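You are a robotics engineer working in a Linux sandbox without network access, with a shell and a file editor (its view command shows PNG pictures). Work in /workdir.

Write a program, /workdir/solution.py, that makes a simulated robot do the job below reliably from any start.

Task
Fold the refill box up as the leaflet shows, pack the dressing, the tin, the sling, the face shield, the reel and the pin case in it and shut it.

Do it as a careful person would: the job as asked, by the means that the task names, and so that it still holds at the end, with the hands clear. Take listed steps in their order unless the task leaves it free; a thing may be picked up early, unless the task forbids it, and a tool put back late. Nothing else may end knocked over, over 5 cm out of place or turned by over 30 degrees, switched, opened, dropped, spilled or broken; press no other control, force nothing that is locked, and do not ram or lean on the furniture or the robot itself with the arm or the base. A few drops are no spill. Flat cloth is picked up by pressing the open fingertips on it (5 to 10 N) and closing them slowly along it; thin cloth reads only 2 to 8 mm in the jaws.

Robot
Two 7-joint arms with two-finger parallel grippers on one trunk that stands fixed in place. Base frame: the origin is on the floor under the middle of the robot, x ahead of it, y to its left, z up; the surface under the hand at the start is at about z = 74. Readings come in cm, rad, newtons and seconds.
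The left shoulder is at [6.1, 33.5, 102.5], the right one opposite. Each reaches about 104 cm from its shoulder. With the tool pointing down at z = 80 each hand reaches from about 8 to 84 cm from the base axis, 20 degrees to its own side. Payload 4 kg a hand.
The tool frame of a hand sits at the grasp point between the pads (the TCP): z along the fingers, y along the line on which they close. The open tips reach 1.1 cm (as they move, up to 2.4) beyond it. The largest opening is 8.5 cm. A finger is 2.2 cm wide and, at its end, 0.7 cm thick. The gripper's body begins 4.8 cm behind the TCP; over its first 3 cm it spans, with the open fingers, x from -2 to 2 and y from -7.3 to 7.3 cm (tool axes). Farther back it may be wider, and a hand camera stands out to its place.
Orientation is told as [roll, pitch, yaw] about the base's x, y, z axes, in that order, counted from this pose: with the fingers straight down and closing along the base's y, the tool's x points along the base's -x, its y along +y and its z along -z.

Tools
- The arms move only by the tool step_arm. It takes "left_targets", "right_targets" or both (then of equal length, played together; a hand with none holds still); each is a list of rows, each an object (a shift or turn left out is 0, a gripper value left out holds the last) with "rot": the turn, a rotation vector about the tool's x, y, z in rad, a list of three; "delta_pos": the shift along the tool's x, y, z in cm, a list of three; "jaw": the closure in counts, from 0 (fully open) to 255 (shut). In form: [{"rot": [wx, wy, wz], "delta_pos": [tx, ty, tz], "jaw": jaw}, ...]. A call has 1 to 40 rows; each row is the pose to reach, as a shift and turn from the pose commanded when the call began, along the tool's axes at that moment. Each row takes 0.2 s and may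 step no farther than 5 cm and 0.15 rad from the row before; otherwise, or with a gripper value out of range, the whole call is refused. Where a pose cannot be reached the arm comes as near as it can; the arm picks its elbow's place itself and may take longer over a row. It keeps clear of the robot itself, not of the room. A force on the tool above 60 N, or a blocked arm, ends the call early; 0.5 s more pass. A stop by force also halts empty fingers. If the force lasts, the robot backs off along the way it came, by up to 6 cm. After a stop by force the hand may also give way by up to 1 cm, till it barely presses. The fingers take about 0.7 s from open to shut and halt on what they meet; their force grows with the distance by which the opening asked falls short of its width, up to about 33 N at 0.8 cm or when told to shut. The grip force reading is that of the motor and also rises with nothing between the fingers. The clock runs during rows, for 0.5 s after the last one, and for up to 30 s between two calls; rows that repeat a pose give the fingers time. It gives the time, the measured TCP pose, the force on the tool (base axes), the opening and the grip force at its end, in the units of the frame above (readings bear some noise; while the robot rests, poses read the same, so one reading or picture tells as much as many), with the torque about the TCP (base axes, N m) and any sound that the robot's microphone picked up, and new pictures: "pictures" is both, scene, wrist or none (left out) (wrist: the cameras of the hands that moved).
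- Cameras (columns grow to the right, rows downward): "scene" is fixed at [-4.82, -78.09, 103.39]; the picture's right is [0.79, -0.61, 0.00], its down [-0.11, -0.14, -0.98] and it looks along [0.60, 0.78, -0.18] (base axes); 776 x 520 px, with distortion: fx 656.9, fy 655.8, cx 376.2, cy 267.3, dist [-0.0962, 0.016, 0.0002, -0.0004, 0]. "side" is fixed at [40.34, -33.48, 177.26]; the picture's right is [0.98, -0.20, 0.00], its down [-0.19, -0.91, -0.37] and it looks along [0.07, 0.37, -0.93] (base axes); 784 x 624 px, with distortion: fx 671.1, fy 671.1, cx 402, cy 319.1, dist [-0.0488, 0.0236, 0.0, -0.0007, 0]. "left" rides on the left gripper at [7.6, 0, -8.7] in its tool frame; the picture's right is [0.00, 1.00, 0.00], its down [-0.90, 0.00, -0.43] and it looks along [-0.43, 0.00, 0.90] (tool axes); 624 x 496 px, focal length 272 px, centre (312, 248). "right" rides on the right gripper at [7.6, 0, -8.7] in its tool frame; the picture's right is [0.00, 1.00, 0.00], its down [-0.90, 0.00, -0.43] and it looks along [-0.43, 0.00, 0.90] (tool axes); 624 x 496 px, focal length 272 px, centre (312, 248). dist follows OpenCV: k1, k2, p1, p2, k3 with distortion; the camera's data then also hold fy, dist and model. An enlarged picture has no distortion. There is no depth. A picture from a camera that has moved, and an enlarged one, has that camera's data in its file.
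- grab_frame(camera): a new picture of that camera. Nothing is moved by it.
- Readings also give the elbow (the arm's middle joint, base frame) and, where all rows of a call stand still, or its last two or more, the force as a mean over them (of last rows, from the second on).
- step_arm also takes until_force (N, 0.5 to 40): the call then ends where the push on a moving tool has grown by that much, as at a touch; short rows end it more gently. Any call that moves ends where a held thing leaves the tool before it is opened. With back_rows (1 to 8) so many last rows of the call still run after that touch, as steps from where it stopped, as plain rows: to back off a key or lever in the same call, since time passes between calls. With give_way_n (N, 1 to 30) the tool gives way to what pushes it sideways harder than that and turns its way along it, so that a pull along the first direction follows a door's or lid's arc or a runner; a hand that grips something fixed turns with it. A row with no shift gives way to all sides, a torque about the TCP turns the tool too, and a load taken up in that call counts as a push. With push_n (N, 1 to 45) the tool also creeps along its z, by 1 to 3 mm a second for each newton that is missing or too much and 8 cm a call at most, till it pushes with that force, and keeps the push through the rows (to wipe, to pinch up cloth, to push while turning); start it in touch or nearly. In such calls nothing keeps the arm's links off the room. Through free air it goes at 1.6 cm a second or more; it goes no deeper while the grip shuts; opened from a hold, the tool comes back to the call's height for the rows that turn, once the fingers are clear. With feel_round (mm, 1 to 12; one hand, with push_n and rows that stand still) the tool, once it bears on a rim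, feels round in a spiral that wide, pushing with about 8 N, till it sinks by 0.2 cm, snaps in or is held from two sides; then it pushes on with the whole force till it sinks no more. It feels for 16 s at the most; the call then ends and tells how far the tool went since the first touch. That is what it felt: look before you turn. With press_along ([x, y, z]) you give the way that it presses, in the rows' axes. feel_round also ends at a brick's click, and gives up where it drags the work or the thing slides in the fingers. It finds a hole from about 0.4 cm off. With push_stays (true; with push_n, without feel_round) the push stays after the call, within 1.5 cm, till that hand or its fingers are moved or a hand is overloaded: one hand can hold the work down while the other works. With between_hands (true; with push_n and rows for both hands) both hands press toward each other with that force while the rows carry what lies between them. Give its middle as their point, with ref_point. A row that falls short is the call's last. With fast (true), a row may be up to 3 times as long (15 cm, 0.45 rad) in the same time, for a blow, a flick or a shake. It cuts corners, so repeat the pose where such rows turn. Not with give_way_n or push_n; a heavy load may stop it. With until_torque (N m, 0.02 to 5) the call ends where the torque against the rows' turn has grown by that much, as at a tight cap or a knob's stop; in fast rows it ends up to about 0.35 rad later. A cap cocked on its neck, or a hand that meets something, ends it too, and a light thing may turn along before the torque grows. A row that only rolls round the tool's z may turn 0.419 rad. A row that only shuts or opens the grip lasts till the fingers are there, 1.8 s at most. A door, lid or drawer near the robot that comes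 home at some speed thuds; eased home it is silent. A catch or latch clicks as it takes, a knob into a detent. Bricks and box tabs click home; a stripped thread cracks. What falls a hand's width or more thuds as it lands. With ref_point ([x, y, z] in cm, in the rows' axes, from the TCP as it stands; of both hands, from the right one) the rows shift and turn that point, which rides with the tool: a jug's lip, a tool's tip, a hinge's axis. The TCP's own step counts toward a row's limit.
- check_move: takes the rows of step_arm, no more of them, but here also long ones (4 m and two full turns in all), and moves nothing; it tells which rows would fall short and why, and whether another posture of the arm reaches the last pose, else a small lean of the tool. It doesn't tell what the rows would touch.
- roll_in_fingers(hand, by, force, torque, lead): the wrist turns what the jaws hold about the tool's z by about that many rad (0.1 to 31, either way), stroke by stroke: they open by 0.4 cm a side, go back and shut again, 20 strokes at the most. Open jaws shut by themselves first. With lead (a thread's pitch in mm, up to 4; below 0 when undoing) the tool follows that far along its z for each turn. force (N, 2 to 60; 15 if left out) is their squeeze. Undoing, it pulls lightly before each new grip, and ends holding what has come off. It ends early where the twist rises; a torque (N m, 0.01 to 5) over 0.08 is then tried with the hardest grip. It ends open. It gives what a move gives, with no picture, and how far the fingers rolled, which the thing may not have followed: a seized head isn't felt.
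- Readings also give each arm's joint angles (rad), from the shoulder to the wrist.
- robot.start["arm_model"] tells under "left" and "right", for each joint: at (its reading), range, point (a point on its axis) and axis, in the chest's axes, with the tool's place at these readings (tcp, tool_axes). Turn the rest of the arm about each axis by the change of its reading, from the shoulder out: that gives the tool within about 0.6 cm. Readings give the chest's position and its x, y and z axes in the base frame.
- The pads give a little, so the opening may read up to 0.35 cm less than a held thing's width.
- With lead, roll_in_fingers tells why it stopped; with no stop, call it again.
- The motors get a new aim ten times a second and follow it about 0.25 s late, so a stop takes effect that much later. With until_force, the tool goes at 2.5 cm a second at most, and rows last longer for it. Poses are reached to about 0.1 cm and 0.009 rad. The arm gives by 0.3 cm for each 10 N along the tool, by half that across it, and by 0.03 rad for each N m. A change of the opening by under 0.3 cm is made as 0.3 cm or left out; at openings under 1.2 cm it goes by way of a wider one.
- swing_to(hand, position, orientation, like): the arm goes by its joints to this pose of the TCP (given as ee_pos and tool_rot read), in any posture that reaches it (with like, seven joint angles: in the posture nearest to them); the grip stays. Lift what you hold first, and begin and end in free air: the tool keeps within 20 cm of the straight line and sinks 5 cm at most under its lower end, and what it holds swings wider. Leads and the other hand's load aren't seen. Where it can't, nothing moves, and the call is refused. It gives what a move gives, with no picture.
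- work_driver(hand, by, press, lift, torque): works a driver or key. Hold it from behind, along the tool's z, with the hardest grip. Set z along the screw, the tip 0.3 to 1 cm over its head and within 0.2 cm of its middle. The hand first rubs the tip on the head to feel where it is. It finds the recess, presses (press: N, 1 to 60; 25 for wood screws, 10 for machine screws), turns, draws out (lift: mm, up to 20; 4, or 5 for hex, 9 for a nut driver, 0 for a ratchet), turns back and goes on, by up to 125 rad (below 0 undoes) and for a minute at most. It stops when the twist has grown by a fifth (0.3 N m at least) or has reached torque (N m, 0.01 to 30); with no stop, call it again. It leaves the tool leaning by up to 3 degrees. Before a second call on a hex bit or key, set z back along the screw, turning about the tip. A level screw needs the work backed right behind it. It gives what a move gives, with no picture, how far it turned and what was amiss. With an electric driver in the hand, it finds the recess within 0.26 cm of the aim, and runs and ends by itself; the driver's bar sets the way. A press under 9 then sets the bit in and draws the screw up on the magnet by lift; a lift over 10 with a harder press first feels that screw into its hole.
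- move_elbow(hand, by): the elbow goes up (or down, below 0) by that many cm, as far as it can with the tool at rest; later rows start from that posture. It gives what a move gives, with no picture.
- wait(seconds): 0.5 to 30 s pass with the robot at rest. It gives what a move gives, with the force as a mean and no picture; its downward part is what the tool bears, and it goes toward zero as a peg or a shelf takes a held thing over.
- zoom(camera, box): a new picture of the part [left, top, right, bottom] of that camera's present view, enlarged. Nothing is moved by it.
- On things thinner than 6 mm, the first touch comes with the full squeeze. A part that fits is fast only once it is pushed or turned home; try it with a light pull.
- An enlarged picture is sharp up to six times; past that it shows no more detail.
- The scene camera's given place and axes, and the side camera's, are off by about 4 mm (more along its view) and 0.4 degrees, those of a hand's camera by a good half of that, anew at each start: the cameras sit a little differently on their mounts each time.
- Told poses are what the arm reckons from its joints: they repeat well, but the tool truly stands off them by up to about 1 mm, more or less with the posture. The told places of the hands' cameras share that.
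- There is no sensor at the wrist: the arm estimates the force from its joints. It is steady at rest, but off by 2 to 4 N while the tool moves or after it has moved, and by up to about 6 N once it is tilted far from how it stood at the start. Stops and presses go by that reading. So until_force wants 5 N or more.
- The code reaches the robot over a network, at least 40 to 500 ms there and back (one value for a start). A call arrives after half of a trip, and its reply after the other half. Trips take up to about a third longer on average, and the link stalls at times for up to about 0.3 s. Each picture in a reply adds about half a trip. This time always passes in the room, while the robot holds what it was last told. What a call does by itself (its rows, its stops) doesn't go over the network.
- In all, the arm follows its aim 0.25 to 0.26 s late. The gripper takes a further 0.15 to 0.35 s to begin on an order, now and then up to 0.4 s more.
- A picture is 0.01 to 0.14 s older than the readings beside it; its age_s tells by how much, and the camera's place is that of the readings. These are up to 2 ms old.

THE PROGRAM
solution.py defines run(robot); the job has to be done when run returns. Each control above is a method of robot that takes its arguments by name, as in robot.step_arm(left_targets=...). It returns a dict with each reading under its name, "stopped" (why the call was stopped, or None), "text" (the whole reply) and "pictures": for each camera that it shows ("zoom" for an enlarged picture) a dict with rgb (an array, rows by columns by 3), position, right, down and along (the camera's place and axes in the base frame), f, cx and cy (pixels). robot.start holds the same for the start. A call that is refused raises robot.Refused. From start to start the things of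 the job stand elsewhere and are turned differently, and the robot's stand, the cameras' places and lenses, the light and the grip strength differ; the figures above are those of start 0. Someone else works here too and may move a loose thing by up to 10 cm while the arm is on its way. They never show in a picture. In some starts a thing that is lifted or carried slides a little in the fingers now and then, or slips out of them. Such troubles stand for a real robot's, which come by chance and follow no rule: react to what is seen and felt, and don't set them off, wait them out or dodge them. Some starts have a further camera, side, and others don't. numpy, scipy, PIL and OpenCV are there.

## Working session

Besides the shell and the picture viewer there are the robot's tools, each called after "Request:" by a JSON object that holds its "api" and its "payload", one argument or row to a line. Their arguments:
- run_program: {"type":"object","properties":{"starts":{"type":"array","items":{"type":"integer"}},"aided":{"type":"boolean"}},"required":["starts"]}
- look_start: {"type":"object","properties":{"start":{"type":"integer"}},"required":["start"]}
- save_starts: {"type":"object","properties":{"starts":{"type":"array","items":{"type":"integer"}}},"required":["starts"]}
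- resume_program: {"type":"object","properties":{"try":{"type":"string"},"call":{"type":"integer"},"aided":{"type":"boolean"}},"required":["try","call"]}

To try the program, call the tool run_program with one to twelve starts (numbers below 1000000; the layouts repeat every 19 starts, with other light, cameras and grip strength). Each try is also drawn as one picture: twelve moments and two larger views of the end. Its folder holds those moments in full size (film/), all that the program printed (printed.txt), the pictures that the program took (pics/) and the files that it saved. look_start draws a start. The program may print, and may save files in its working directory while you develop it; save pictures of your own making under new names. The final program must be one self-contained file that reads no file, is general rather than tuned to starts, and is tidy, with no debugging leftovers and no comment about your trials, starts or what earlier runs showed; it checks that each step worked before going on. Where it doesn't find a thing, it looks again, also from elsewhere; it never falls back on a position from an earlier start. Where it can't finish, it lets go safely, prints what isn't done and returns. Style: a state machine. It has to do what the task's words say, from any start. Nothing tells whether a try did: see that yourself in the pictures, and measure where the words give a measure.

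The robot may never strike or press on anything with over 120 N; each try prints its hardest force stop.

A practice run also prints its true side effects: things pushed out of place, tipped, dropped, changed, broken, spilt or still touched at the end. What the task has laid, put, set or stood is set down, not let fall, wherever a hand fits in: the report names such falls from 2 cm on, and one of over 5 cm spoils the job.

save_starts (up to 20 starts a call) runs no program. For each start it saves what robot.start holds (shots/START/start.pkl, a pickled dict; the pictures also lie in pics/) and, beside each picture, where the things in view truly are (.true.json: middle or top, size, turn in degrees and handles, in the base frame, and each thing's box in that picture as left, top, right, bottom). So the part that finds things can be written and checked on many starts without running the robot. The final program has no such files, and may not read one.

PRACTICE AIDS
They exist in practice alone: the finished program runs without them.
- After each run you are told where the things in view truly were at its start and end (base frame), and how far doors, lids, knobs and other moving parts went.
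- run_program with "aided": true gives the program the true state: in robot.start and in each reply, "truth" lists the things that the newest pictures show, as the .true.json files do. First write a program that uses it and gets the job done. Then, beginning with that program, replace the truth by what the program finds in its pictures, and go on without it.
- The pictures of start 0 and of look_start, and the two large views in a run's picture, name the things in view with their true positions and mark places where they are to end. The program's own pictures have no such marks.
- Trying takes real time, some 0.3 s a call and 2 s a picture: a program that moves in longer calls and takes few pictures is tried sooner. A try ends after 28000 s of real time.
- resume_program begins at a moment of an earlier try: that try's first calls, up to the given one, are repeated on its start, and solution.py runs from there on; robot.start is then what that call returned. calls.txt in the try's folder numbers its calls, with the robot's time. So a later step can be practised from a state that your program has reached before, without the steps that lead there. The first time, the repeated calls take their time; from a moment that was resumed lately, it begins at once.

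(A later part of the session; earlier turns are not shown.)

```bash
cd /workdir; cat dev/src/c_box.py dev/src/d_eyes.py
```

```text
# ---------------------------------------------------------------- the box and its contents
# Box frame: origin under the middle of the floor, y toward the lid; the near side is that of negative x.

CARD = 0.3
SIDE_HINGE, EAR_HINGE, WALL_HINGE, WALL = 10.66, 7.33, 7.66, 4.9
WING_HINGE, LID, FLAP = 10.2, 14.29, 4.1
FLAP_HINGE = WALL_HINGE + WALL + LID
ENDS = {'near': -1, 'far': 1, 'front': -1, 'back': 1}


def strip(inner, outer):
    """Outline of a panel across the middle of the blank, from (half width, y) at both its ends."""
    return [inner, outer, (-outer[0], outer[1]), (-inner[0], inner[1])]


def panel_table():
    """For each panel: the one it hangs on, the way out from its hinge, and its flat outline, which begins on the hinge."""
    panels = {'floor': (None, EY, strip((10.66, -7.66), (10.66, 7.66))),
              'front wall': ('floor', -EY, strip((10.8, -7.66), (10.8, -12.56))),
              'wall top': ('front wall', -EY, strip((10.4, -12.56), (10.4, -13.22))),
              'inner wall': ('wall top', -EY, strip((10.4, -13.22), (10.15, -18.05))),
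              'back wall': ('floor', EY, strip((10.8, 7.66), (10.8, 12.56))),
              'lid': ('back wall', EY, strip((10.2, 12.56), (10.2, 26.85))),
              'flap': ('lid', EY, strip((9.5, 26.85), (8.5, 30.95)))}
    side = [(10.66, -7.33), (15.65, -7.33), (15.65, 7.33), (10.66, 7.33)]
    ear = [(10.9, 7.33), (15.45, 7.33), (15.45, 11.2), (14.5, 13.1), (10.9, 13.1)]
    wing = [(10.2, 13.3), (11.5, 13.9), (12.5, 15), (13.5, 16.7), (14.3, 18.2), (14.3, 24.5), (10.2, 26.2)]
    for name in ('near', 'far'):
        sx = ENDS[name]
        panels[f'{name} side'] = ('floor', sx * EX, vec(sx, 1) * side)
        panels[f'{name} wing'] = ('lid', sx * EX, vec(sx, 1) * wing)
        for end in ('front', 'back'):
            panels[f'{name} {end} ear'] = (f'{name} side', ENDS[end] * EY, vec(sx, ENDS[end]) * ear)
    return {name: (parent, out, np.array([(x, y, z) for z in (0, CARD) for x, y in outline]))
            for name, (parent, out, outline) in panels.items()}


PANELS = panel_table()


def folded(angles):
    """Corners of all panels in the box frame, with the hinges at these angles."""
    motions, corners = {None: (np.eye(3), np.zeros(3))}, []
    for name, (parent, out, outline) in PANELS.items():
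        R, t = motions[parent]
        if angles.get(name):
            hinge, bend = outline[0] + UP * CARD / 2, turn(np.cross(out, UP) * np.radians(angles[name]))
            R, t = R @ bend, t + R @ (hinge - bend @ hinge)
        motions[name] = R, t
        corners.append(outline @ R.T + t)
    return corners


def on_lid(wall, lid, radius, outward=0):
    """The point on the lid's middle line at a distance from its hinge, with the back wall and the lid at these angles."""
    hinge = vec(0, WALL_HINGE + WALL * cos(wall), CARD / 2 + WALL * sin(wall))
    return hinge + radius * vec(0, cos(wall + lid), sin(wall + lid)) + outward * vec(0, sin(wall + lid), -cos(wall + lid))


def rim(corners):
    """Points along the edges of a polygon."""
    return np.linspace(corners, np.roll(corners, 1, 0), 5).reshape(-1, 3)


def footprint(angles):
    return np.vstack([rim(corners[:len(corners) // 2]) for corners in folded(angles)])


# The hue is in degrees, the place in the box frame.
Thing = collections.namedtuple('Thing', 'size hue place round', defaults=(None, None, False))
THINGS = {'dressing': Thing(vec(6.6, 4.4, 1.8), 186, vec(-6.0, -2.5, 0)),
          'tin': Thing(vec(5.8, 4.0, 1.8), 1, vec(1.2, -2.8, 0)),
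          'sling': Thing(vec(5.6, 3.8, 2.0), 43, vec(6.1, 3.4, 0)),
          'face shield': Thing(vec(5.0, 4.6, 1.9), 22, vec(-0.3, 3.3, 0)),
          'reel': Thing(vec(4.2, 4.2, 1.7), None, vec(7.2, -2.6, 0), True),
          'pin case': Thing(vec(5.0, 3.4, 1.7), 222, vec(-6.5, 3.6, 0))}
INSIDE = Thing(vec(20.2, 13.8, WALL))


def block(size):
    """Corners of a block that lies on the tray or on the box's floor, around the origin of its frame."""
    return np.array(list(itertools.product((-0.5, 0.5), (-0.5, 0.5), (0, 1)))) * size + CARD * UP


def outside(points, frame, thing):
    """How far the points lie outside a thing's outline, seen from above; below 0 inside it."""
    radius = thing.size[0] / 2 * thing.round
    over = np.abs(frame.to_local(points)[..., :2]) - thing.size[:2] / 2 + radius
    return np.linalg.norm(np.maximum(over, 0), axis=-1) + np.minimum(over.max(-1), 0) - radius


def fingers_beside(width):
    """Points on the backs of two fingertips that hold a thing of this width, in its frame."""
    return np.array([(x, s * (width / 2 + 0.8), 0) for x in np.linspace(-1.1, 1.1, 5) for s in (-1, 1)])


# ---------------------------------------------------------------- seeing

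FINGERS_ROW = 288    # the fingers reach up to this row of a hand camera's picture
CARD_TINT = 0.04     # how much redder the card is than the table, as log(red / green)


def blurred(image, sigma):
    return cv2.GaussianBlur(image, (0, 0), sigma)


def grown(mask, radius):
    disc = cv2.getStructuringElement(cv2.MORPH_ELLIPSE, (2 * abs(radius) + 1,) * 2)
    return (cv2.dilate if radius > 0 else cv2.erode)(mask.astype(np.uint8), disc) > 0


def climb(score, values, steps, halvings):
    """Raise the score by trying a step up and down in each value, with ever smaller steps."""
    values, steps = np.array(values, float), np.array(steps, float)
    best = score(values)
    for _ in range(halvings + 1):
        for _ in range(12):
            before = best
            for move in np.vstack([np.diag(steps), -np.diag(steps)]):
                while (tried := score(values + move)) > best:
                    best, values = tried, values + move
            if best == before:
                break
        steps /= 2
    return values, best


class View:
    """A picture from a hand camera, with the camera's place."""

    def __init__(self, picture, error=np.zeros(4)):
        self.rgb = picture['rgb']
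        self.f, self.centre = picture['f'], vec(picture['cx'], picture['cy']) - 0.5
        self.told = picture['position'], np.column_stack([picture['right'], picture['down'], picture['along']])
        self.place(error)

    def place(self, error):
        position, axes = self.told
        self.position, self.axes = position + axes @ error[:3], axes @ yawed(error[3])

    def project(self, points):
        local = (points - self.position) @ self.axes
        return self.centre + self.f * local[..., :2] / np.maximum(local[..., 2:], 1)

    def back_project(self, pixels, height):
        rays = np.concatenate([(pixels - self.centre) / self.f, np.ones_like(pixels[..., :1])], -1) @ self.axes.T
        return self.position + rays * (TABLE + height - self.position[2]) / np.minimum(rays[..., 2:], -0.05)

    def sample(self, image, points):
        pixels = self.project(points)
        return ndimage.map_coordinates(image, [pixels[..., 1], pixels[..., 0]], order=1)

    def cover(self, solids, scale=1):
        """Mask of what convex solids, given by their corners, cover in the picture."""
        mask = np.zeros(np.multiply(self.rgb.shape[:2], scale), np.uint8)
        for corners in solids:
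            pixels = (np.clip(self.project(corners), -3000, 3000) + 0.5) * scale - 0.5
            cv2.fillConvexPoly(mask, cv2.convexHull(np.round(pixels * 16).astype(np.int32)), 1, shift=4)
        return mask

    def read_colours(self, balls, casts=()):
        """Tell card (1) from table and coloured things (-1), and from what the balls hide (0).

        casts tells how red the table has looked in this camera's earlier pictures."""
        levels = np.log(blurred(self.rgb.astype(np.float32), 1.2) + 1)
        light, red, blue = levels.mean(2), levels[..., 0] - levels[..., 1], levels[..., 2] - levels[..., 1]
        self.light = light - np.percentile(light[:len(light) // 2], 70)
        self.pixels = np.dstack(np.meshgrid(*map(np.arange, light.shape[::-1]))).astype(float)
        rays = self.back_project(self.pixels[::4, ::4], 0) - self.position
        offsets = balls[0] - self.position
        nearest = np.maximum(rays @ offsets.T, 0) / np.linalg.norm(rays, axis=2, keepdims=True)
        hidden = ((offsets ** 2).sum(1) - nearest ** 2 < (balls[1] + 0.8) ** 2).any(2)
        self.hidden = cv2.resize(hidden.astype(np.float32), light.shape[::-1]) > 0
        plain = (self.light > -0.6) & ~self.hidden
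        bins = np.arange(-0.3, 0.3, 0.002)
        counts = ndimage.gaussian_filter1d(np.histogram(blurred(red, 2)[plain], bins)[0] * 1.0, 2) ** 0.4
        apart = round(CARD_TINT / 0.002)
        pairs = counts[:-apart] * counts[apart:] - 0.5 * counts[apart // 2:-apart // 2] ** 2
        if len(casts) > 2:
            pairs[np.abs(bins[:len(pairs)] - np.median(casts)) > 0.007] = -np.inf
        self.cast = bins[pairs.argmax()] + 0.001
        self.red = red - self.cast
        self.blue = blue - np.median(blue[plain & (np.abs(self.red) < 0.015)])
        balanced = np.exp(np.dstack([self.red, 0 * light, self.blue])).astype(np.float32)
        self.hue, self.saturation = cv2.split(cv2.cvtColor(balanced, cv2.COLOR_RGB2HSV))[:2]
        self.coloured = grown(grown(np.hypot(self.red, self.blue) > 0.16, -3), 3) & (self.light > -1.6)
        self.card = np.clip(2.5 * (self.red / CARD_TINT - 0.5), -1, 1)
        self.card[self.coloured & (np.abs(self.hue - 30) > 20)] = -1            # the card's cut edges are brown
        self.card[self.hidden | grown(grown((self.light < -0.85) & ~self.coloured, -3), 5)] = 0
        return self

    def plain_behind(self, pose):
        """Whether only light things without colour lie behind the open pads."""
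        around = [(x, s * y, z) for s in (-1, 1) for x, y, z in ((1.5, 4.6, 1.8), (1.5, 3.7, 1.6), (0, 3.6, 1.1), (-1.3, 3.7, 1.1),
                                                                (-1.5, 3.7, 0), (-1.5, 3.8, -1.2))]
        points = pose.p + np.array(around) @ pose.R.T
        return not self.sample(np.float32(self.coloured | (self.light < -0.7)), points).any()


def camera_error(picture, pose):
    """How the camera sits off its told place (shift along its axes, roll), seen from the outline of the open pads."""
    edges, half = [], OPEN / 2
    for s in (-1, 1):
        for a, b, out in (((0.87, half + 0.15, 0), (0.87, half + 0.55, 0), UP),
                          ((0.6, half, 0), (-0.85, half, 0), -EY),
                          ((-1.06, half, -0.4), (-1.06, half, -3), -EY)):
            line = np.linspace(a, b, 12) + UP * tip_reach(OPEN)
            edges.append(np.array([line + out * 0.05, line - out * 0.05]) * vec(1, s, 1))
    points, error = pose.p + np.concatenate(edges, 1) @ pose.R.T, np.zeros(4)
    for sigma in (4, 2, 1):
        grey = blurred(picture['rgb'].mean(2), sigma)
        level = grey.mean()

        def misfit(e):
            outside, inside = View(picture, e).sample(grey, points)
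            return 0.004 * (e @ e) - np.mean(outside - inside) * sigma / level

        simplex = error + np.vstack([np.zeros(4), 0.1 * np.eye(4)])
        error = optimize.minimize(misfit, error, method='Nelder-Mead', options={'initial_simplex': simplex, 'xatol': 2e-3}).x
    return error


def fit_box(views, frame, angles, free=()):
    """The frame, and the angles of the free panels, with which the box's silhouette fits the views best."""
    evidence = [cv2.resize(view.card, None, fx=2, fy=2) for view in views]
    start = np.array([frame.x, frame.y, frame.yaw] + [angles[name] for name in free])
    spread = np.array([1, 1, 3] + [25] * len(free))
    fold = functools.lru_cache(64)(lambda values: folded({**angles, **dict(zip(free, values))}))

    def score(values):
        if np.abs(values[3:] - 47).max(initial=0) > 50:
            return -np.inf
        place = Frame(*values[:3])
        solids = [place.to_base(corners) for corners in fold(tuple(values[3:]))]
        total = 0
        for view, card in zip(views, evidence):
            mask = view.cover(solids, 2)
            total += cv2.mean(card, mask)[0] * cv2.countNonZero(mask)
        return total / 4 - 12 * np.sqrt(0.01 + ((values - start) / spread) ** 2).sum()

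    values = start
    for first in range(3, len(start) - (len(free) > 1)):        # panels are tried in pairs, as one may hang on the other
        choices = [[*range(0, 91, 15), value] for value in values[first:first + 2]]
        values = max((np.r_[values[:first], pair, values[first + 2:]] for pair in itertools.product(*choices)), key=score)
    values = climb(score, values, [0.4, 0.4, 1] + [8] * len(free), 4)[0]
    return Frame(*values[:3]), {**angles, **dict(zip(free, values[3:]))}


def agreement(views, frame, angles):
    """Share of the silhouette's rim that looks as it should, and how many pixels of it are in sight."""
    solids, right, seen = [frame.to_base(corners) for corners in folded(angles)], 0, 0
    for view in views:
        mask, skip = view.cover(solids), round(90 / max(view.position[2] - TABLE, 15))
        for sign in (1, -1):
            ring = grown(mask, -sign * skip) ^ grown(mask, -sign * (skip + 3))
            right += np.sum(sign * view.card[ring] > 0)
            seen += np.count_nonzero(view.card[ring])
    return right / max(seen, 1), seen / 6


def top_map(views, name, step):
    """A quantity of the views laid out on the table, as an array over x and y, with the places of its cells."""
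    x, y = np.meshgrid(np.arange(5, 105, step), np.arange(-50, 80, step), indexing='ij')
    points = np.dstack([x, y, np.full_like(x, TABLE + CARD)])
    total, count = 0, 0
    for view in views:
        valid = view.sample((view.card != 0).astype(np.float32), points) > 0.9
        total = total + view.sample(getattr(view, name).astype(np.float32), points) * valid
        count = count + valid
    return (total / np.maximum(count, 1)).astype(np.float32), points


def search_box(views, angles, yaws):
    """A rough frame of the box, wherever it lies in the views."""
    step, half = 0.7, 52
    card, points = top_map(views, 'card', step)
    corners, best = folded(angles), (-np.inf,)
    for yaw in yaws:
        mask = np.zeros((2 * half + 1,) * 2, np.uint8)
        for panel in corners:
            cells = (panel @ yawed(yaw).T)[:, 1::-1] / step + half
            cv2.fillConvexPoly(mask, cv2.convexHull(np.round(cells).astype(np.int32)), 1)
        scores = cv2.filter2D(card, -1, np.float32(2 * mask) - grown(mask, 4) - 0.6 * grown(mask, -4).astype(np.float32),
                              borderType=cv2.BORDER_CONSTANT)
        at = np.unravel_index(scores.argmax(), scores.shape)
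        best = max(best, (scores[at], *points[at][:2], yaw))
    return Frame(*best[1:])


def match_block(view, solid, pixels, rough):
    """Fit a block to pixels of its colour: they have to span its top, and may show on its sides."""
    def faces(values):
        corners = Frame(*values).to_base(solid)
        return corners, corners[1::2]

    def covered(values):
        return sum(np.count_nonzero(view.cover([corners])[pixels[:, 1], pixels[:, 0]]) for corners in faces(values))

    def likeness(values):
        whole, top = (cv2.convexHull(np.float32(view.project(corners))) for corners in faces(values))
        return (cv2.intersectConvexConvex(whole, blob)[0] / max(cv2.contourArea(blob), 1)
                * cv2.intersectConvexConvex(top, blob)[0] / max(cv2.contourArea(top), 1))

    def best_fit(score, start, steps, halvings):
        return max((climb(score, start + more * UP, steps, halvings) for more in (0, 90)), key=lambda fit: fit[1])

    rough = best_fit(covered, rough, [0.6, 0.6, 8], 1)[0]
    own = pixels[grown(view.cover(faces(rough)), 3)[pixels[:, 1], pixels[:, 0]]]
    if len(own) < 0.6 * len(pixels):
        return None, 0
    blob = cv2.convexHull(np.float32(own))
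    values, quality = best_fit(likeness, rough, [0.3, 0.3, 4], 3)
    return Frame(*values), quality * (len(own) > 0.25 * cv2.contourArea(blob))


def find_block(view, thing):
    """The frame of a coloured thing and how well it fits there, from 0 to 1."""
    spread, least = (9, 0.2) if thing.hue < 90 else (16, 0.12)          # shaded card has a warm hue too
    mask = (np.abs(wrap(view.hue - thing.hue)) < spread) & (view.saturation > least) & (view.light > -2) & ~view.hidden
    pixels = np.argwhere(grown(grown(mask, -1), 1))[:, ::-1]
    places = view.back_project(pixels * 1.0, CARD + thing.size[2])[:, :2]
    radius, best = np.hypot(*thing.size[:2]) / 2 + 0.9, (None, 0)
    left = np.linalg.norm(places - view.position[:2], axis=1) < 1.3 * (view.position[2] - TABLE)
    for _ in range(3):
        if left.sum() < 40:
            break
        seeds = places[left][::left.sum() // 150 + 1]
        middle = seeds[(np.linalg.norm(seeds[:, None] - seeds, axis=2) < radius).sum(1).argmax()]
        for _ in range(3):
            near = left & (np.linalg.norm(places - middle, axis=1) < radius)
            middle, _, yaw = cv2.minAreaRect(np.float32(places[near]))
        left &= ~near
        best = max(best, match_block(view, block(thing.size), pixels[near], vec(*middle, yaw)), key=lambda found: found[1])
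    return best


def find_reel(view, thing):
    """The frame of the white disc with the grey hub, and how clearly it shows, from 0 to 1."""
    step, height = 0.1, CARD + thing.size[2]
    reach = np.arange(-1, 1, step / (view.position[2] - TABLE)) * (view.position[2] - TABLE)
    middle = view.back_project(view.centre - vec(0, 70), height)
    points = middle + np.dstack([*np.meshgrid(reach, reach), np.zeros((len(reach),) * 2)])
    light, white = (view.sample(np.float32(image), points) for image in (view.light, (view.saturation < 0.15) & (view.card != 0)))
    across = np.arange(-27, 28) * step
    radius, sector = np.hypot(*np.meshgrid(across, across)), np.floor(np.arctan2(*np.meshgrid(across, across)) * 3 / np.pi) % 6

    def mean(image, inner, outer, part=None):
        kernel = np.float32((radius >= inner) & (radius < outer) & (part is None or sector == part))
        return cv2.filter2D(image, -1, kernel / kernel.sum())

    rings = [mean(light, 0.9, 2, part) for part in range(6)]
    edge = np.min([ring - mean(light, 2.2, 2.7, part) for part, ring in enumerate(rings)], axis=0)
    hub = np.median(rings, axis=0) - mean(light, 0, 0.7)
    clear = np.minimum(np.minimum(edge, hub) / 0.15, 1) * (mean(white, 0, 2) > 0.85)
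    best = np.where(clear > clear.max() - 0.2, edge + hub, -np.inf).argmax()
    return Frame(*points.reshape(-1, 3)[best, :2], 0), clear.max()


def find_thing(view, thing):
    """The frame of a thing in the view, or None."""
    frame, quality = (find_reel if thing.round else find_block)(view, thing)
    if quality > 0.8:
        pixels = view.project(frame.to_base(block(thing.size)))
        if (pixels > 5).all() and (pixels < 2 * view.centre - 5).all() and pixels[:, 1].max() < FINGERS_ROW:
            return frame


class Table:
    """The room on the table: its near edge, the leaflet's foot, and how far each place is from leaflet and tray."""
    STEP = 0.5

    def __init__(self, views, solids):
        card, points = top_map(views, 'card', self.STEP)
        self.corner, x, y = points[0, 0, :2], points[..., 0], points[..., 1]
        box = np.zeros(card.shape, np.uint8)
        for corners in solids:
            cells = (corners[:, :2] - self.corner)[:, ::-1] / self.STEP
            cv2.fillConvexPoly(box, cv2.convexHull(np.round(cells).astype(np.int32)), 1)
        box = grown(box, 3)
        band = (y[0] > -10) & (y[0] < 45)
        bare = ((card < -0.4) | box)[:, band].mean(1)
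        rise = np.median(np.abs(np.gradient(top_map(views, 'light', self.STEP)[0][:, band], axis=0)), axis=1)
        self.edge = x[:, 0][((bare < 0.7) | (rise > 0.06)) & (x[:, 0] < 45)].max(initial=15)
        coloured = (top_map(views, 'coloured', self.STEP)[0] > 0.4) & (x > self.edge) & (y > -45)
        tray = grown(grown(grown(coloured, 3), -5), 2)
        leaflet = grown(grown((card > 0) & ~box & ~tray & (x > self.edge + 40) & (y > -30) & (y < 60), -4), 4)
        self.leaflet = x[leaflet].min(initial=self.edge + 60)
        self.tray = points[tray].mean(0) if tray.any() else vec(45, -20, TABLE)
        self.distances = ndimage.distance_transform_edt(~(leaflet | tray)) * self.STEP

    def distance(self, points):
        cells = np.moveaxis((points[..., :2] - self.corner) / self.STEP, -1, 0)
        return ndimage.map_coordinates(self.distances, cells, order=1, mode='nearest')

    def spot(self, outline, least_y):
        """The free place for this outline, with the lid to the left, that lies nearest to the right arm."""
        frames = [Frame(x, y, 0) for x in np.arange(max(47, self.edge + 18), self.leaflet - 20.5)
                  for y in np.arange(least_y, 40)]
        return min(frames, key=lambda f: f.y + 0.9 * f.x + 20 * max(0, 2 - self.distance(f.to_base(outline)).min()))

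    def route(self, outline, start, goal):
        """Frames a short step apart that lead the outline from start to goal, past leaflet and tray."""
        middle = (outline.min(0) + outline.max(0)) / 2
        a, b = (vec(*f.to_base(middle)[:2], wrap(f.yaw)) for f in (start, goal))

        def frames(via):
            legs = [np.linspace(p, q, int(np.linalg.norm((q - p) * vec(1, 1, 0.3)) / 1.5) + 2)[1:] for p, q in ((a, via), (via, b))]
            return [Frame(*(place[:2] - (yawed(place[2]) @ middle)[:2]), place[2]) for place in np.vstack(legs)]

        def cost(route):
            room = self.distance(np.array([f.to_base(outline) for f in route])).min(1)
            overhang = self.edge + 12 - np.array([f.x for f in route])
            return len(route) + 6 * np.maximum(3 - room, 0) @ np.maximum(3 - room, 0) + np.maximum(overhang, 0).sum()

        vias = [vec((a[0] + b[0]) / 2 + dx, (a[1] + b[1]) / 2 + dy, a[2] + (b[2] - a[2]) * share)
                for dx in range(-12, 13, 3) for dy in range(-3, 13, 3) for share in (0.1, 0.5, 0.9)]
        return [start] + min(map(frames, vias), key=cost)
```

```bash
cd /workdir; sed -n 1,420p dev/src/e_job.py
```

```text
# ---------------------------------------------------------------- the job

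HOLDS = {            # the point of the box that is pressed, the way the wrist leans, the lean, the opening, the force
    'floor by right': ((-2, -2.3, CARD), (-0.6, -0.8), 30, 6, 34),
    'floor by left': ((3.4, 5.4, CARD), (0.4, 1), 30, 5, 34),
    'near floor by right': ((-7, -1.3, CARD), (-1, -0.3), 20, 5, 34),
    'lid by right': ((0, 14.1, CARD), (0, -1), 34, 5, 34),
    'front wall by right': ((0, -7.45, 5.3), (0, -1), 50, 4, 15)}
ERECT = {'front wall': 89.5, 'wall top': 88, 'inner wall': 92, 'near side': 89, 'far side': 89}
GRIP_HEIGHT, CARRY_HEIGHT, FINGER_ROOM = 1.05, 6.2, 0.55
WALLS = ('near side', 'far side', 'front wall', 'wall top', 'inner wall')
COVER = ('back wall', 'lid', 'flap')
RETRIES = {          # after a mishap in a state: the panels that may stand otherwise, and the state to go on from
    'crease_ears': (tuple(name for name in PANELS if name.endswith('ear')), 'crease_ears'),
    'crease_inner_wall': (WALLS[2:], 'crease_inner_wall'),
    'raise_front_wall': (WALLS[2:], 'raise_front_wall'),
    'raise_near_side': (WALLS[:1], 'raise_near_side'),
    **dict.fromkeys(('stand_walls', 'roll_inner_wall', 'press_tabs'), (WALLS, 'stand_walls')),
    'crease_wings': (('near wing', 'far wing'), 'crease_wings'),
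    'crease_flap': (COVER, 'crease_flap'),
    'raise_back_wall': (COVER, 'raise_back_wall'),
    **dict.fromkeys(('pick', 'move_aside', 'put', 'check_contents'), (COVER[:2], 'pick')),
    **dict.fromkeys(('tip_lid', 'tuck_flap', 'check_lid'), (COVER, 'tip_lid'))}
MOST_TRIES = 8


class Job:
    """The state machine: each state does one step, checks it and names the next state."""

    def __init__(self, robot):
        self.robot = robot
        readings = dict(robot.start)
        self.left, self.right = Hand(robot, readings, 'left'), Hand(robot, readings, 'right')
        self.left.other, self.right.other = self.right, self.left
        self.camera_errors, self.casts = {'left': [], 'right': []}, {'left': [], 'right': []}
        self.angles, self.angles_before = dict.fromkeys(PANELS, 0), {}
        self.box = self.spot = self.table = self.held = None
        self.things, self.packed, self.carried = {}, set(), None
        self.mishaps, self.picks, self.failed = collections.Counter(), collections.Counter(), None

    def step(self, state):
        """Run one state and tell the next."""
        self.angles_before.setdefault(state, dict(self.angles))
        try:
            return getattr(self, state)()
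        except (Trouble, self.robot.Refused) as trouble:
            print(f'{state}: {trouble}')
            self.mishaps[state] += 1
            self.failed = self.failed if state == 'recover' else state
            return 'recover' if self.mishaps[state] < MOST_TRIES else 'give_up'

    # ------------------------------------------------------------ looking

    def picture(self, hand):
        time.sleep(0.2)
        picture = self.robot.grab_frame(camera=hand.side)['pictures'][hand.side]
        errors, casts = self.camera_errors[hand.side], self.casts[hand.side]
        centres, radii = hand.other.balls()
        if self.carried:
            centres, radii = np.vstack([centres, hand.pose.tips()]), np.r_[radii, 3.2]
        view = View(picture, np.median(errors or [np.zeros(4)], axis=0)).read_colours((centres, radii), casts)
        casts.append(view.cast)
        if len(errors) < 7 and hand.opening > OPEN - 0.1:
            error = camera_error(picture, hand.measured())
            view.place(error)
            if view.plain_behind(hand.measured()):
                errors.append(error)
            view.place(np.median(errors or [np.zeros(4)], axis=0))
        return view

    def overlook(self, place, height):
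        """A picture of a place from above, taken by the hand on that side from as near as it reaches."""
        hand = self.left if place[1] > 14 else self.right
        toward = (hand.arm.shoulder - place) * vec(1, 1, 0)
        short = unit(toward) * max(0, np.linalg.norm(toward) - 66)
        self.make_room(hand, place)
        hand.travel([Pose(place + short + height * UP, TOOL_DOWN, OPEN)], height=height)
        return self.picture(hand)

    def look(self, hand, *free):
        """Bring the box's frame, and the angles of the named panels, up to date from where the hand is."""
        self.locate([self.picture(hand)], free)
        if self.held and np.linalg.norm(self.box.to_base(self.held[2]) - self.held[1].measured().tips()) > 3:
            raise Trouble('the box is not under the holding hand')

    def locate(self, views, free=(), guesses=()):
        """Fit the box where it was, else search ever more widely; its angles may also be near one of the guesses."""
        for yaws in (None, range(-30, 31, 3), range(-180, 180, 5))[0 if self.box else 2:]:
            for guess in (self.angles, *guesses):
                rough = search_box(views, guess, np.add(yaws, self.box.yaw if self.box else 0)) if yaws else self.box
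                frame, angles = fit_box(views, rough, guess, free)
                share, in_sight = agreement(views, frame, angles)
                stayed = self.box and self.box.distance(frame) < 1 and not guesses
                if share > (0.78 if stayed else 0.88) and in_sight > 200:
                    self.box, self.angles = frame, angles
                    return
        raise Trouble('the box is not to be seen as it should be')

    def expect(self, hand, name, usual, least):
        """Look whether a panel has stayed folded by the least angle. Near its usual angle, that one is the surer."""
        self.angles[name] = usual
        self.look(hand, name)
        if self.angles[name] < least:
            raise Trouble(f'the {name} stands at {self.angles[name]:.0f} degrees')
        if abs(self.angles[name] - usual) < 8:
            self.angles[name] = usual

    # ------------------------------------------------------------ holding and sliding

    def park(self, hand, *places):
        """Take a hand to its own side, clear of the box and of these places."""
        s = 1 if hand is self.left else -1
        aside = max(s * place[1] for place in (self.box.origin, *places)) + 26 if self.box else 32
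        rest = vec(44, s * min(aside, 52), TABLE + 23)
        if np.linalg.norm(hand.pose.p - rest) > 3:
            hand.travel([Pose(rest, TOOL_DOWN, OPEN)], height=18)
            hand.straighten()

    def make_room(self, hand, place):
        """Park the other hand, unless it is clear of the box and of this place already."""
        s = 1 if hand is self.right else -1
        if min(s * (hand.other.pose.p[1] - y) for y in (place[1], self.box.y)) < 24:
            self.park(hand.other, place)

    def let_go(self):
        if self.held:
            self.held[1].release()
            self.held = None

    def hold(self, name):
        """Have one hand press the box down on the table, unless it does so already."""
        if self.held and self.held[0] == name:
            return
        hand = self.left if name.endswith('left') else self.right
        self.let_go()
        self.park(hand.other)
        point, toward, lean, width, force = HOLDS[name]

        def above(height, width):
            return camera_up(*self.box.place([edge_at(vec(*point) + height * UP, vec(*toward, 0), lean, width)]))

        while lean < 44 and hand.arm.stretch(above(11, OPEN)) > 71:        # a greater lean reaches farther
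            lean += 2
        hand.travel([above(max(4, 11 - point[2]), OPEN), above(0, width)], either_way=False)
        known = self.box
        self.look(hand)
        if point[2] > CARD and known.distance(self.box) < 1:               # from here the wall shows only its shaded face
            self.box = known
        hand.follow([above(1.2, width)])
        self.touch(hand, point[2])
        self.held = name, hand, vec(*point)
        hand.bear(force)

    def touch(self, hand, height):
        """Lower the hand until its lowest fingertip meets the box, which should be at this height."""
        touched = hand.feel(-3 * UP, 6)
        pose = hand.measured()
        lowest = pose.tips()[2] - 1.1 * abs(pose.R[2, 0]) - pose.width / 2 * abs(pose.R[2, 1])
        if not touched or abs(lowest - TABLE - height) > 0.7:
            raise Trouble(f'the {hand.side} hand does not find the box under it')

    def slide(self, goal, points):
        """Press fingertips on these points of the box, by hand, and slide it over the table to the goal."""
        def tracks():
            route = self.table.route(footprint(self.angles), self.box, goal)
            return {hand: np.array([f.to_base(vec(*point, CARD)) for f in route]) for hand, point in points.items()}

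        self.let_go()
        poses = {}
        for hand, track in tracks().items():
            toward = (hand.arm.shoulder - track) * vec(1, 1, 0)
            lean = np.clip(2 * (np.linalg.norm(toward, axis=1).max() - 64), 6, 40)
            pose = camera_up(edge_at(track[0], toward.mean(0), lean, 0))
            hand.travel([pose.shifted(11 * UP).opened(OPEN)] + [pose.shifted(p - track[0]) for p in track[::3]], either_way=lean < 15)
            poses[hand] = hand.alike(pose).shifted(-track[0])
        self.locate([self.picture(hand) for hand in points])
        paths = tracks()
        for hand, track in paths.items():
            hand.follow([poses[hand].shifted(track[0] + 1.2 * UP)])
        for hand in paths:
            self.touch(hand, CARD)
        for hand, track in paths.items():
            lead = track[-1] + 0.7 * unit(track[-1] - track[-2])       # the arm trails by its give
            paths[hand] = [hand.pose.shifted(p - track[0] - 0.7 * UP) for p in (track[0], *track, lead, lead)]
        move_together(paths)
        move_together({hand: [hand.pose.shifted(z * UP).opened(OPEN * (z > 2)) for z in (1, 4, 7, 10, 12, 12)] for hand in paths})
        self.box = goal
        self.locate([self.picture(hand) for hand in points])

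    def move_box(self, goal, slack, choices=(((0, 23), (0, 1)),)):
        """Bring the box to the goal, by the pair of points for the left and the right hand that suits them best."""
        def strain(pair):
            left, right = (np.array([f.to_base(vec(*point, 0)) for f in (self.box, goal)]) for point in pair)
            reach = np.linalg.norm([left - self.left.arm.shoulder, right - self.right.arm.shoulder] * vec(1, 1, 0), axis=2)
            return sum(np.maximum(excess, 0).sum() for excess in (
                reach - 64, 5 * (28 - reach), 5 * (self.table.edge + 3 - right[:, 0]), 2 * (right[:, 1] - left[:, 1] + 10)))

        for _ in range(4):
            if self.box.distance(goal) > slack:
                self.slide(goal, dict(zip((self.left, self.right), min(choices, key=strain))))
        if self.box.distance(goal) > slack + 1:
            raise Trouble('the box does not follow the hands')
        self.spot = goal

    def free_spot(self, beside, least_y):
        """The best place for the box as it is folded now, with room for a finger at these points beside it."""
        return self.table.spot(np.vstack([footprint(self.angles), [(x, y, 0) for x, y in beside]]), least_y)

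    # ------------------------------------------------------------ folding one panel

    def finger(self, hinge, out, x, z, width=OPEN):
        """The pose with the outer fingertip's inner edge x out from a hinge and z above the table."""
        return self.box.place([finger_at(hinge + out * x + UP * z, leaning(out, 4), out, width)])[0]

    def lift(self, hand, hinge, out, length, preload, angle, then=(), sink=0.005):
        """Lift a flat panel by its edge: a fingertip on the table presses the edge toward the hinge and rises.
        It stays under the edge's arc by the sink (cm a degree), and so keeps pressing toward the hinge.

        Returns the finger's pose as a function of its place, corrected by what the touches told."""
        at = functools.partial(self.finger, hinge, out)
        hand.travel([at(length + 0.8, 12), at(length + 0.8, 1.2), *(at(*place) for place in then)])
        self.look(hand)
        hand.follow([at(length + 0.8, 7), at(length + 0.8, 1.2), at(length + 0.8, 1.2)])
        above, outward = hand.pose.p, self.box.axes @ out
        if not hand.feel(-2.2 * UP):
            raise Trouble('no table is felt beside the panel')
        floor = 1.22 + (hand.pose.p - above)[2]
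        if abs(floor) > 0.6:
            raise Trouble('something lies in the way beside the panel')
        for more in (0, 3, 5):
            x, low = length - 0.085 * (preload + more), floor - 0.15 - more / 30
            hand.follow([at(length + 0.8, low), at(x, low), at(x, low)])
            for _ in range(2):
                missing = preload + more - hand.force @ outward
                if missing > 1.5:
                    x -= min(0.7, 0.12 * missing)
                    hand.follow([at(x, low)] * 2)
            moved = hand.measured().p - above
            edge, rise = 0.8 + moved @ outward, 1.22 + moved[2] - floor
            push, down = hand.force @ outward, hand.force[2]
            if push > preload - 5 and abs(edge) < 1 and (rise < 0.15 or push > down + 7):
                hand.follow([at(x - length + length * cos(a), floor + length * sin(a) - a * sink)
                             for a in np.linspace(0, angle, int(angle / 11) + 2)[1:]])
                if angle > 60 or hand.force @ outward > 0.3 * preload:
                    return lambda x, z, width=OPEN: at(x + edge, z + floor, width)
            elif rise < 0.1:                                                # the edge stands off the table already
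                return lambda x, z, width=OPEN: at(x, z + floor, width)
            hand.follow([hand.pose.shifted(UP), at(length + 1, 1.2 + (hand.pose.p - above)[2] + 1), at(length + 1, floor + 0.1)])
        raise Trouble('the fingertip slips off the edge of the panel')

    def raise_panel(self, hand, hinge, out, length, preload, angle, then, width=OPEN, first=40):
        """Lift a panel, get behind it, push it up to an angle and go on through the places that follow."""
        at = self.lift(hand, hinge, out, length, preload, first, then[-1:])
        back = [at(length * cos(first) + 1, length * sin(first)), at(length + 0.5, 1.2), at(length + 0.4, 0.1)]
        up = [at(length * cos(a) - 0.7, max(0.1, length * sin(a) - 1), np.interp(a, [40, 85], [OPEN, width]))
              for a in np.arange(15, angle + 1, 11)]
        hand.follow(back)
        hand.follow(up + [at(*place) for place in then])
        return at

    def crease(self, hand, name, hinge, out, length, preload, dwell, usual):
        """Fold a panel right over, so that it springs back to stand about upright."""
        def arc(a, radius=min(length - 0.9, 4)):
            return radius * cos(a), radius * sin(a) + 0.25, 5

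        over = [arc(a) for a in np.linspace(112, 176, 6)] + [arc(176)] * dwell
        at = self.raise_panel(hand, hinge, out, length, preload, 92, over, width=5)
        hand.follow([at(*arc(a)) for a in (140, 105, 70)] + [at(*arc(70, 7)), at(4, 14)])
        self.expect(hand, name, usual, usual - 20)

    def raise_side(self, hand, end, y):
        """Push a side upright; the finger stays against it."""
        out = ENDS[end] * EX
        return self.raise_panel(hand, out * SIDE_HINGE + y * EY, out, 5, 13, 70, [(0.4, 4)] + [(-0.3, 4)] * 3)

    # ------------------------------------------------------------ the states

    def survey(self):
        """Find the box, and the room that the table leaves for it."""
        self.park(self.right)
        views = []
        for x, y, z in ((56, 20, 104), (34, 20, 108), (42, 36, 108), (46, 4, 108)):
            self.left.travel([Pose(vec(x, y, z), TOOL_DOWN, OPEN)], height=24, either_way=False)
            self.left.straighten()
            views.append(self.picture(self.left))
            with contextlib.suppress(Trouble):
                if len(views) > 1:
                    self.locate(views)
                    break
        else:
            raise Trouble('the box is not found')
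        self.table = Table(views, [self.box.to_base(corners) for corners in folded(self.angles)])
        for hand in (self.left, self.right):
            hand.walls[1:] = [(vec(1, 0, -0.35), self.table.leaflet - 0.35 * TABLE)]
        return 'place'

    def place(self):
        """Slide the blank to where the hands can get at all its panels."""
        goal = self.free_spot([(0, -18.9)], 16)
        reach = np.linalg.norm((goal.origin - self.right.arm.shoulder)[:2])
        self.move_box(goal, 1.8 if reach < 77 else 0.9, [((-12 * s, 21), (13 * s, -10)) for s in (1, -1)])
        return 'crease_ears'

    def crease_ears(self):
        for side, end in (('far', 'front'), ('far', 'back'), ('near', 'back'), ('near', 'front')):
            name = f'{side} {end} ear'
            if self.angles[name] < 68:
                hand = self.right if name == 'near front ear' else self.left
                self.hold(f'floor by {hand.other.side}')
                hinge = vec(ENDS[side] * (13.8 if end == 'back' else 12.9), ENDS[end] * EAR_HINGE, 0)
                self.crease(hand, name, hinge, ENDS[end] * EY, 5.78, 8, 0, 88)
        return 'crease_inner_wall'

    def crease_inner_wall(self):
        """Bend the inner wall over. A push on its edge, toward the hinge, makes it bend at its own crease."""
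        right = self.right

        def on_edge(angle, radius, width=4):
            point = vec(0, -13.17 - radius * cos(angle), 0.4 + radius * sin(angle))
            return self.box.place([tips_at(point, leaning(-EY, np.interp(angle, [50, 120], [42, 6])), EX, width)])[0]

        self.hold('floor by left')
        at = self.lift(right, vec(0, -12.9, 0), -EY, 5.05, 12, 70, sink=0.011)
        right.follow([at(4, 4.4), at(6.5, 3.5), at(6, 12)])
        self.angles['wall top'] = 8
        self.expect(right, 'inner wall', 25, 0)
        arc = [on_edge(angle, 4.27) for angle in np.linspace(30, 145, 12)]
        right.travel([on_edge(30, 7), *arc], height=7)
        right.follow([on_edge(27, 5.6), *arc, on_edge(160, 3.6)] + [on_edge(180, 3.6)] * 6, step=0.5, angle=0.08)
        right.follow([on_edge(angle, 3.4) for angle in (150, 120)], step=1.5)
        right.follow([right.pose.shifted(self.box.axes @ vec(0, y, z)) for y, z in ((-2.5, 0.5), (-4.5, 1), (-4.5, 6))], step=2)
        right.travel([self.finger(vec(-2.5, -WALL_HINGE, 0), -EY, 6, 12)])
        self.expect(right, 'inner wall', 84, 70)
        return 'draw_nearer'

    def draw_nearer(self):
        """The blank is shorter now; if it lies far from the right arm, use the room that this has made."""
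        goal = self.free_spot([(-12, -15), (-2, -15)], 24)
        if goal.y < self.box.y - 2.5:
            self.move_box(goal, 1.8)
        return 'raise_front_wall'

    def raise_front_wall(self):
        """Leave the front wall standing aslant, so that a finger can get under it."""
        self.hold('floor by left')
        at = self.lift(self.right, vec(-2.5, -WALL_HINGE, 0), -EY, 5.2, 12, 68)
        self.right.follow([at(6.5, 4), at(7, 9), at(5, 14)])
        self.expect(self.right, 'front wall', 35, 20)
        return 'raise_near_side'

    def raise_near_side(self):
        self.hold('floor by left')
        at = self.raise_side(self.right, 'near', -1)
        self.right.follow([at(4.6, 3.6), at(4.6, 9), at(4, 14)])
        self.expect(self.right, 'near side', 46, 30)
        return 'stand_walls'

    def corner(self, x, y, z, way, lean, width):
        """The pose with a corner of one fingertip at this point of the box; that finger lies the given way from the other."""
        out = heading(-way)
        return self.box.place([finger_at(vec(x, y, z) - 1.1 * np.cross(UP, out), leaning(out, lean), out, width)])[0]

    def stand_walls(self):
        """The left hand stands astride the far side; one finger of the right stands the near side and the front wall up."""
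        left, right, corner = self.left, self.right, self.corner
        if min(self.angles[name] for name in WALLS[:3]) > 78:            # only the tabs can keep them up so
            self.angles.update(ERECT)
            return 'bring_box'
        self.hold('near floor by right')
        self.raise_side(left, 'far', 4.5)
        astride, = self.box.place([finger_at(vec(11.15, 5.2, 1.6), -UP, heading(35), OPEN)])
        left.follow([astride], step=0.7, angle=0.08)
        self.touch(left, CARD)
        left.bear(40)
        self.let_go()
        self.held = 'astride', left, self.box.to_local(left.measured().tips())
        self.angles['far side'] = 85
        right.travel([corner(-9, -13.3, 13, 60, 9, OPEN), corner(-11, -13.3, 1, 60, 9, OPEN), corner(-5, -7.5, 0.7, 90, 0, 0)])
        self.look(right, 'front wall')
        under = [corner(x, -13.3, z, 60, 9, OPEN) for x, z in ((-11, 1), (-10, 1), (-8.6, 1.8), (-7.2, 2.1), (-6.2, 2.1), (-6.2, 1.2))]
        up = [corner(x, y, z, 60, lean, width) for x, y, z, lean, width in (
            (-6.3, -12.2, 1.7, 9, OPEN), (-6.3, -10.9, 3, 5, OPEN), (-7.1, -9.4, 3.6, 2, 6.8), (-8.3, -7.0, 3.7, 0, 4.2))]
        square = [corner(-8.2, -7.0, 3.9, 60, 22, 7.5), corner(-7, -7.1, 3.8, 90, 38, 5.5)]
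        right.travel(under + up + square)
        right.follow(under[1:], step=1)
        for pose in up + square:
            right.follow(blend(right.pose, pose, 7) + [pose])
        return 'roll_inner_wall'

    def roll_inner_wall(self):
        """The upper finger rolls the inner wall over the ears, until the jaws hold all three layers flat together."""
        right = self.right
        self.left.heard = right.heard = ''
        for z, lean, width in ((3.7, 40, 4.8), (3.2, 25, 4.2), (2.5, 15, 3.6), (1.4, 4, 3), (0.7, 0, 2.6), (0.7, 0, 0)):
            pose = self.corner(-7, -7.3, z, 90, lean, width)
            right.follow(blend(right.pose, pose, 5) + [pose])
        for _ in range(4):
            if right.opening < 1.15:
                break
            for z, lean in ((1.5, 12), (0.8, 0)):
                right.follow([self.corner(-7, -7.5, z, 90, lean, 0)] * 2, angle=0.05)
        if not 0.6 < right.opening < 1.6:
            raise Trouble('the inner wall has not rolled in')
        return 'press_tabs'

    def press_tabs(self):
        """Press the wall's top down and inward, which sends the tabs into their slots."""
        left, right = self.left, self.right
        self.let_go()
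        left.shift(vec(0.5, 0, 6))
        over, = self.box.place([tips_at(vec(6, -7.5, 6.5), leaning(EX, 20), EX, 0)])
        left.travel([over.shifted(2 * UP), over], height=10)
        left.follow([over])
        self.touch(left, 5.5)
        left.shift(-0.4 * UP)
        left.bear(44, self.box.axes @ unit(vec(0, 0.6, -1)))
        shut = right.pose
        for pull in (0.6, 1, 0.2):
```

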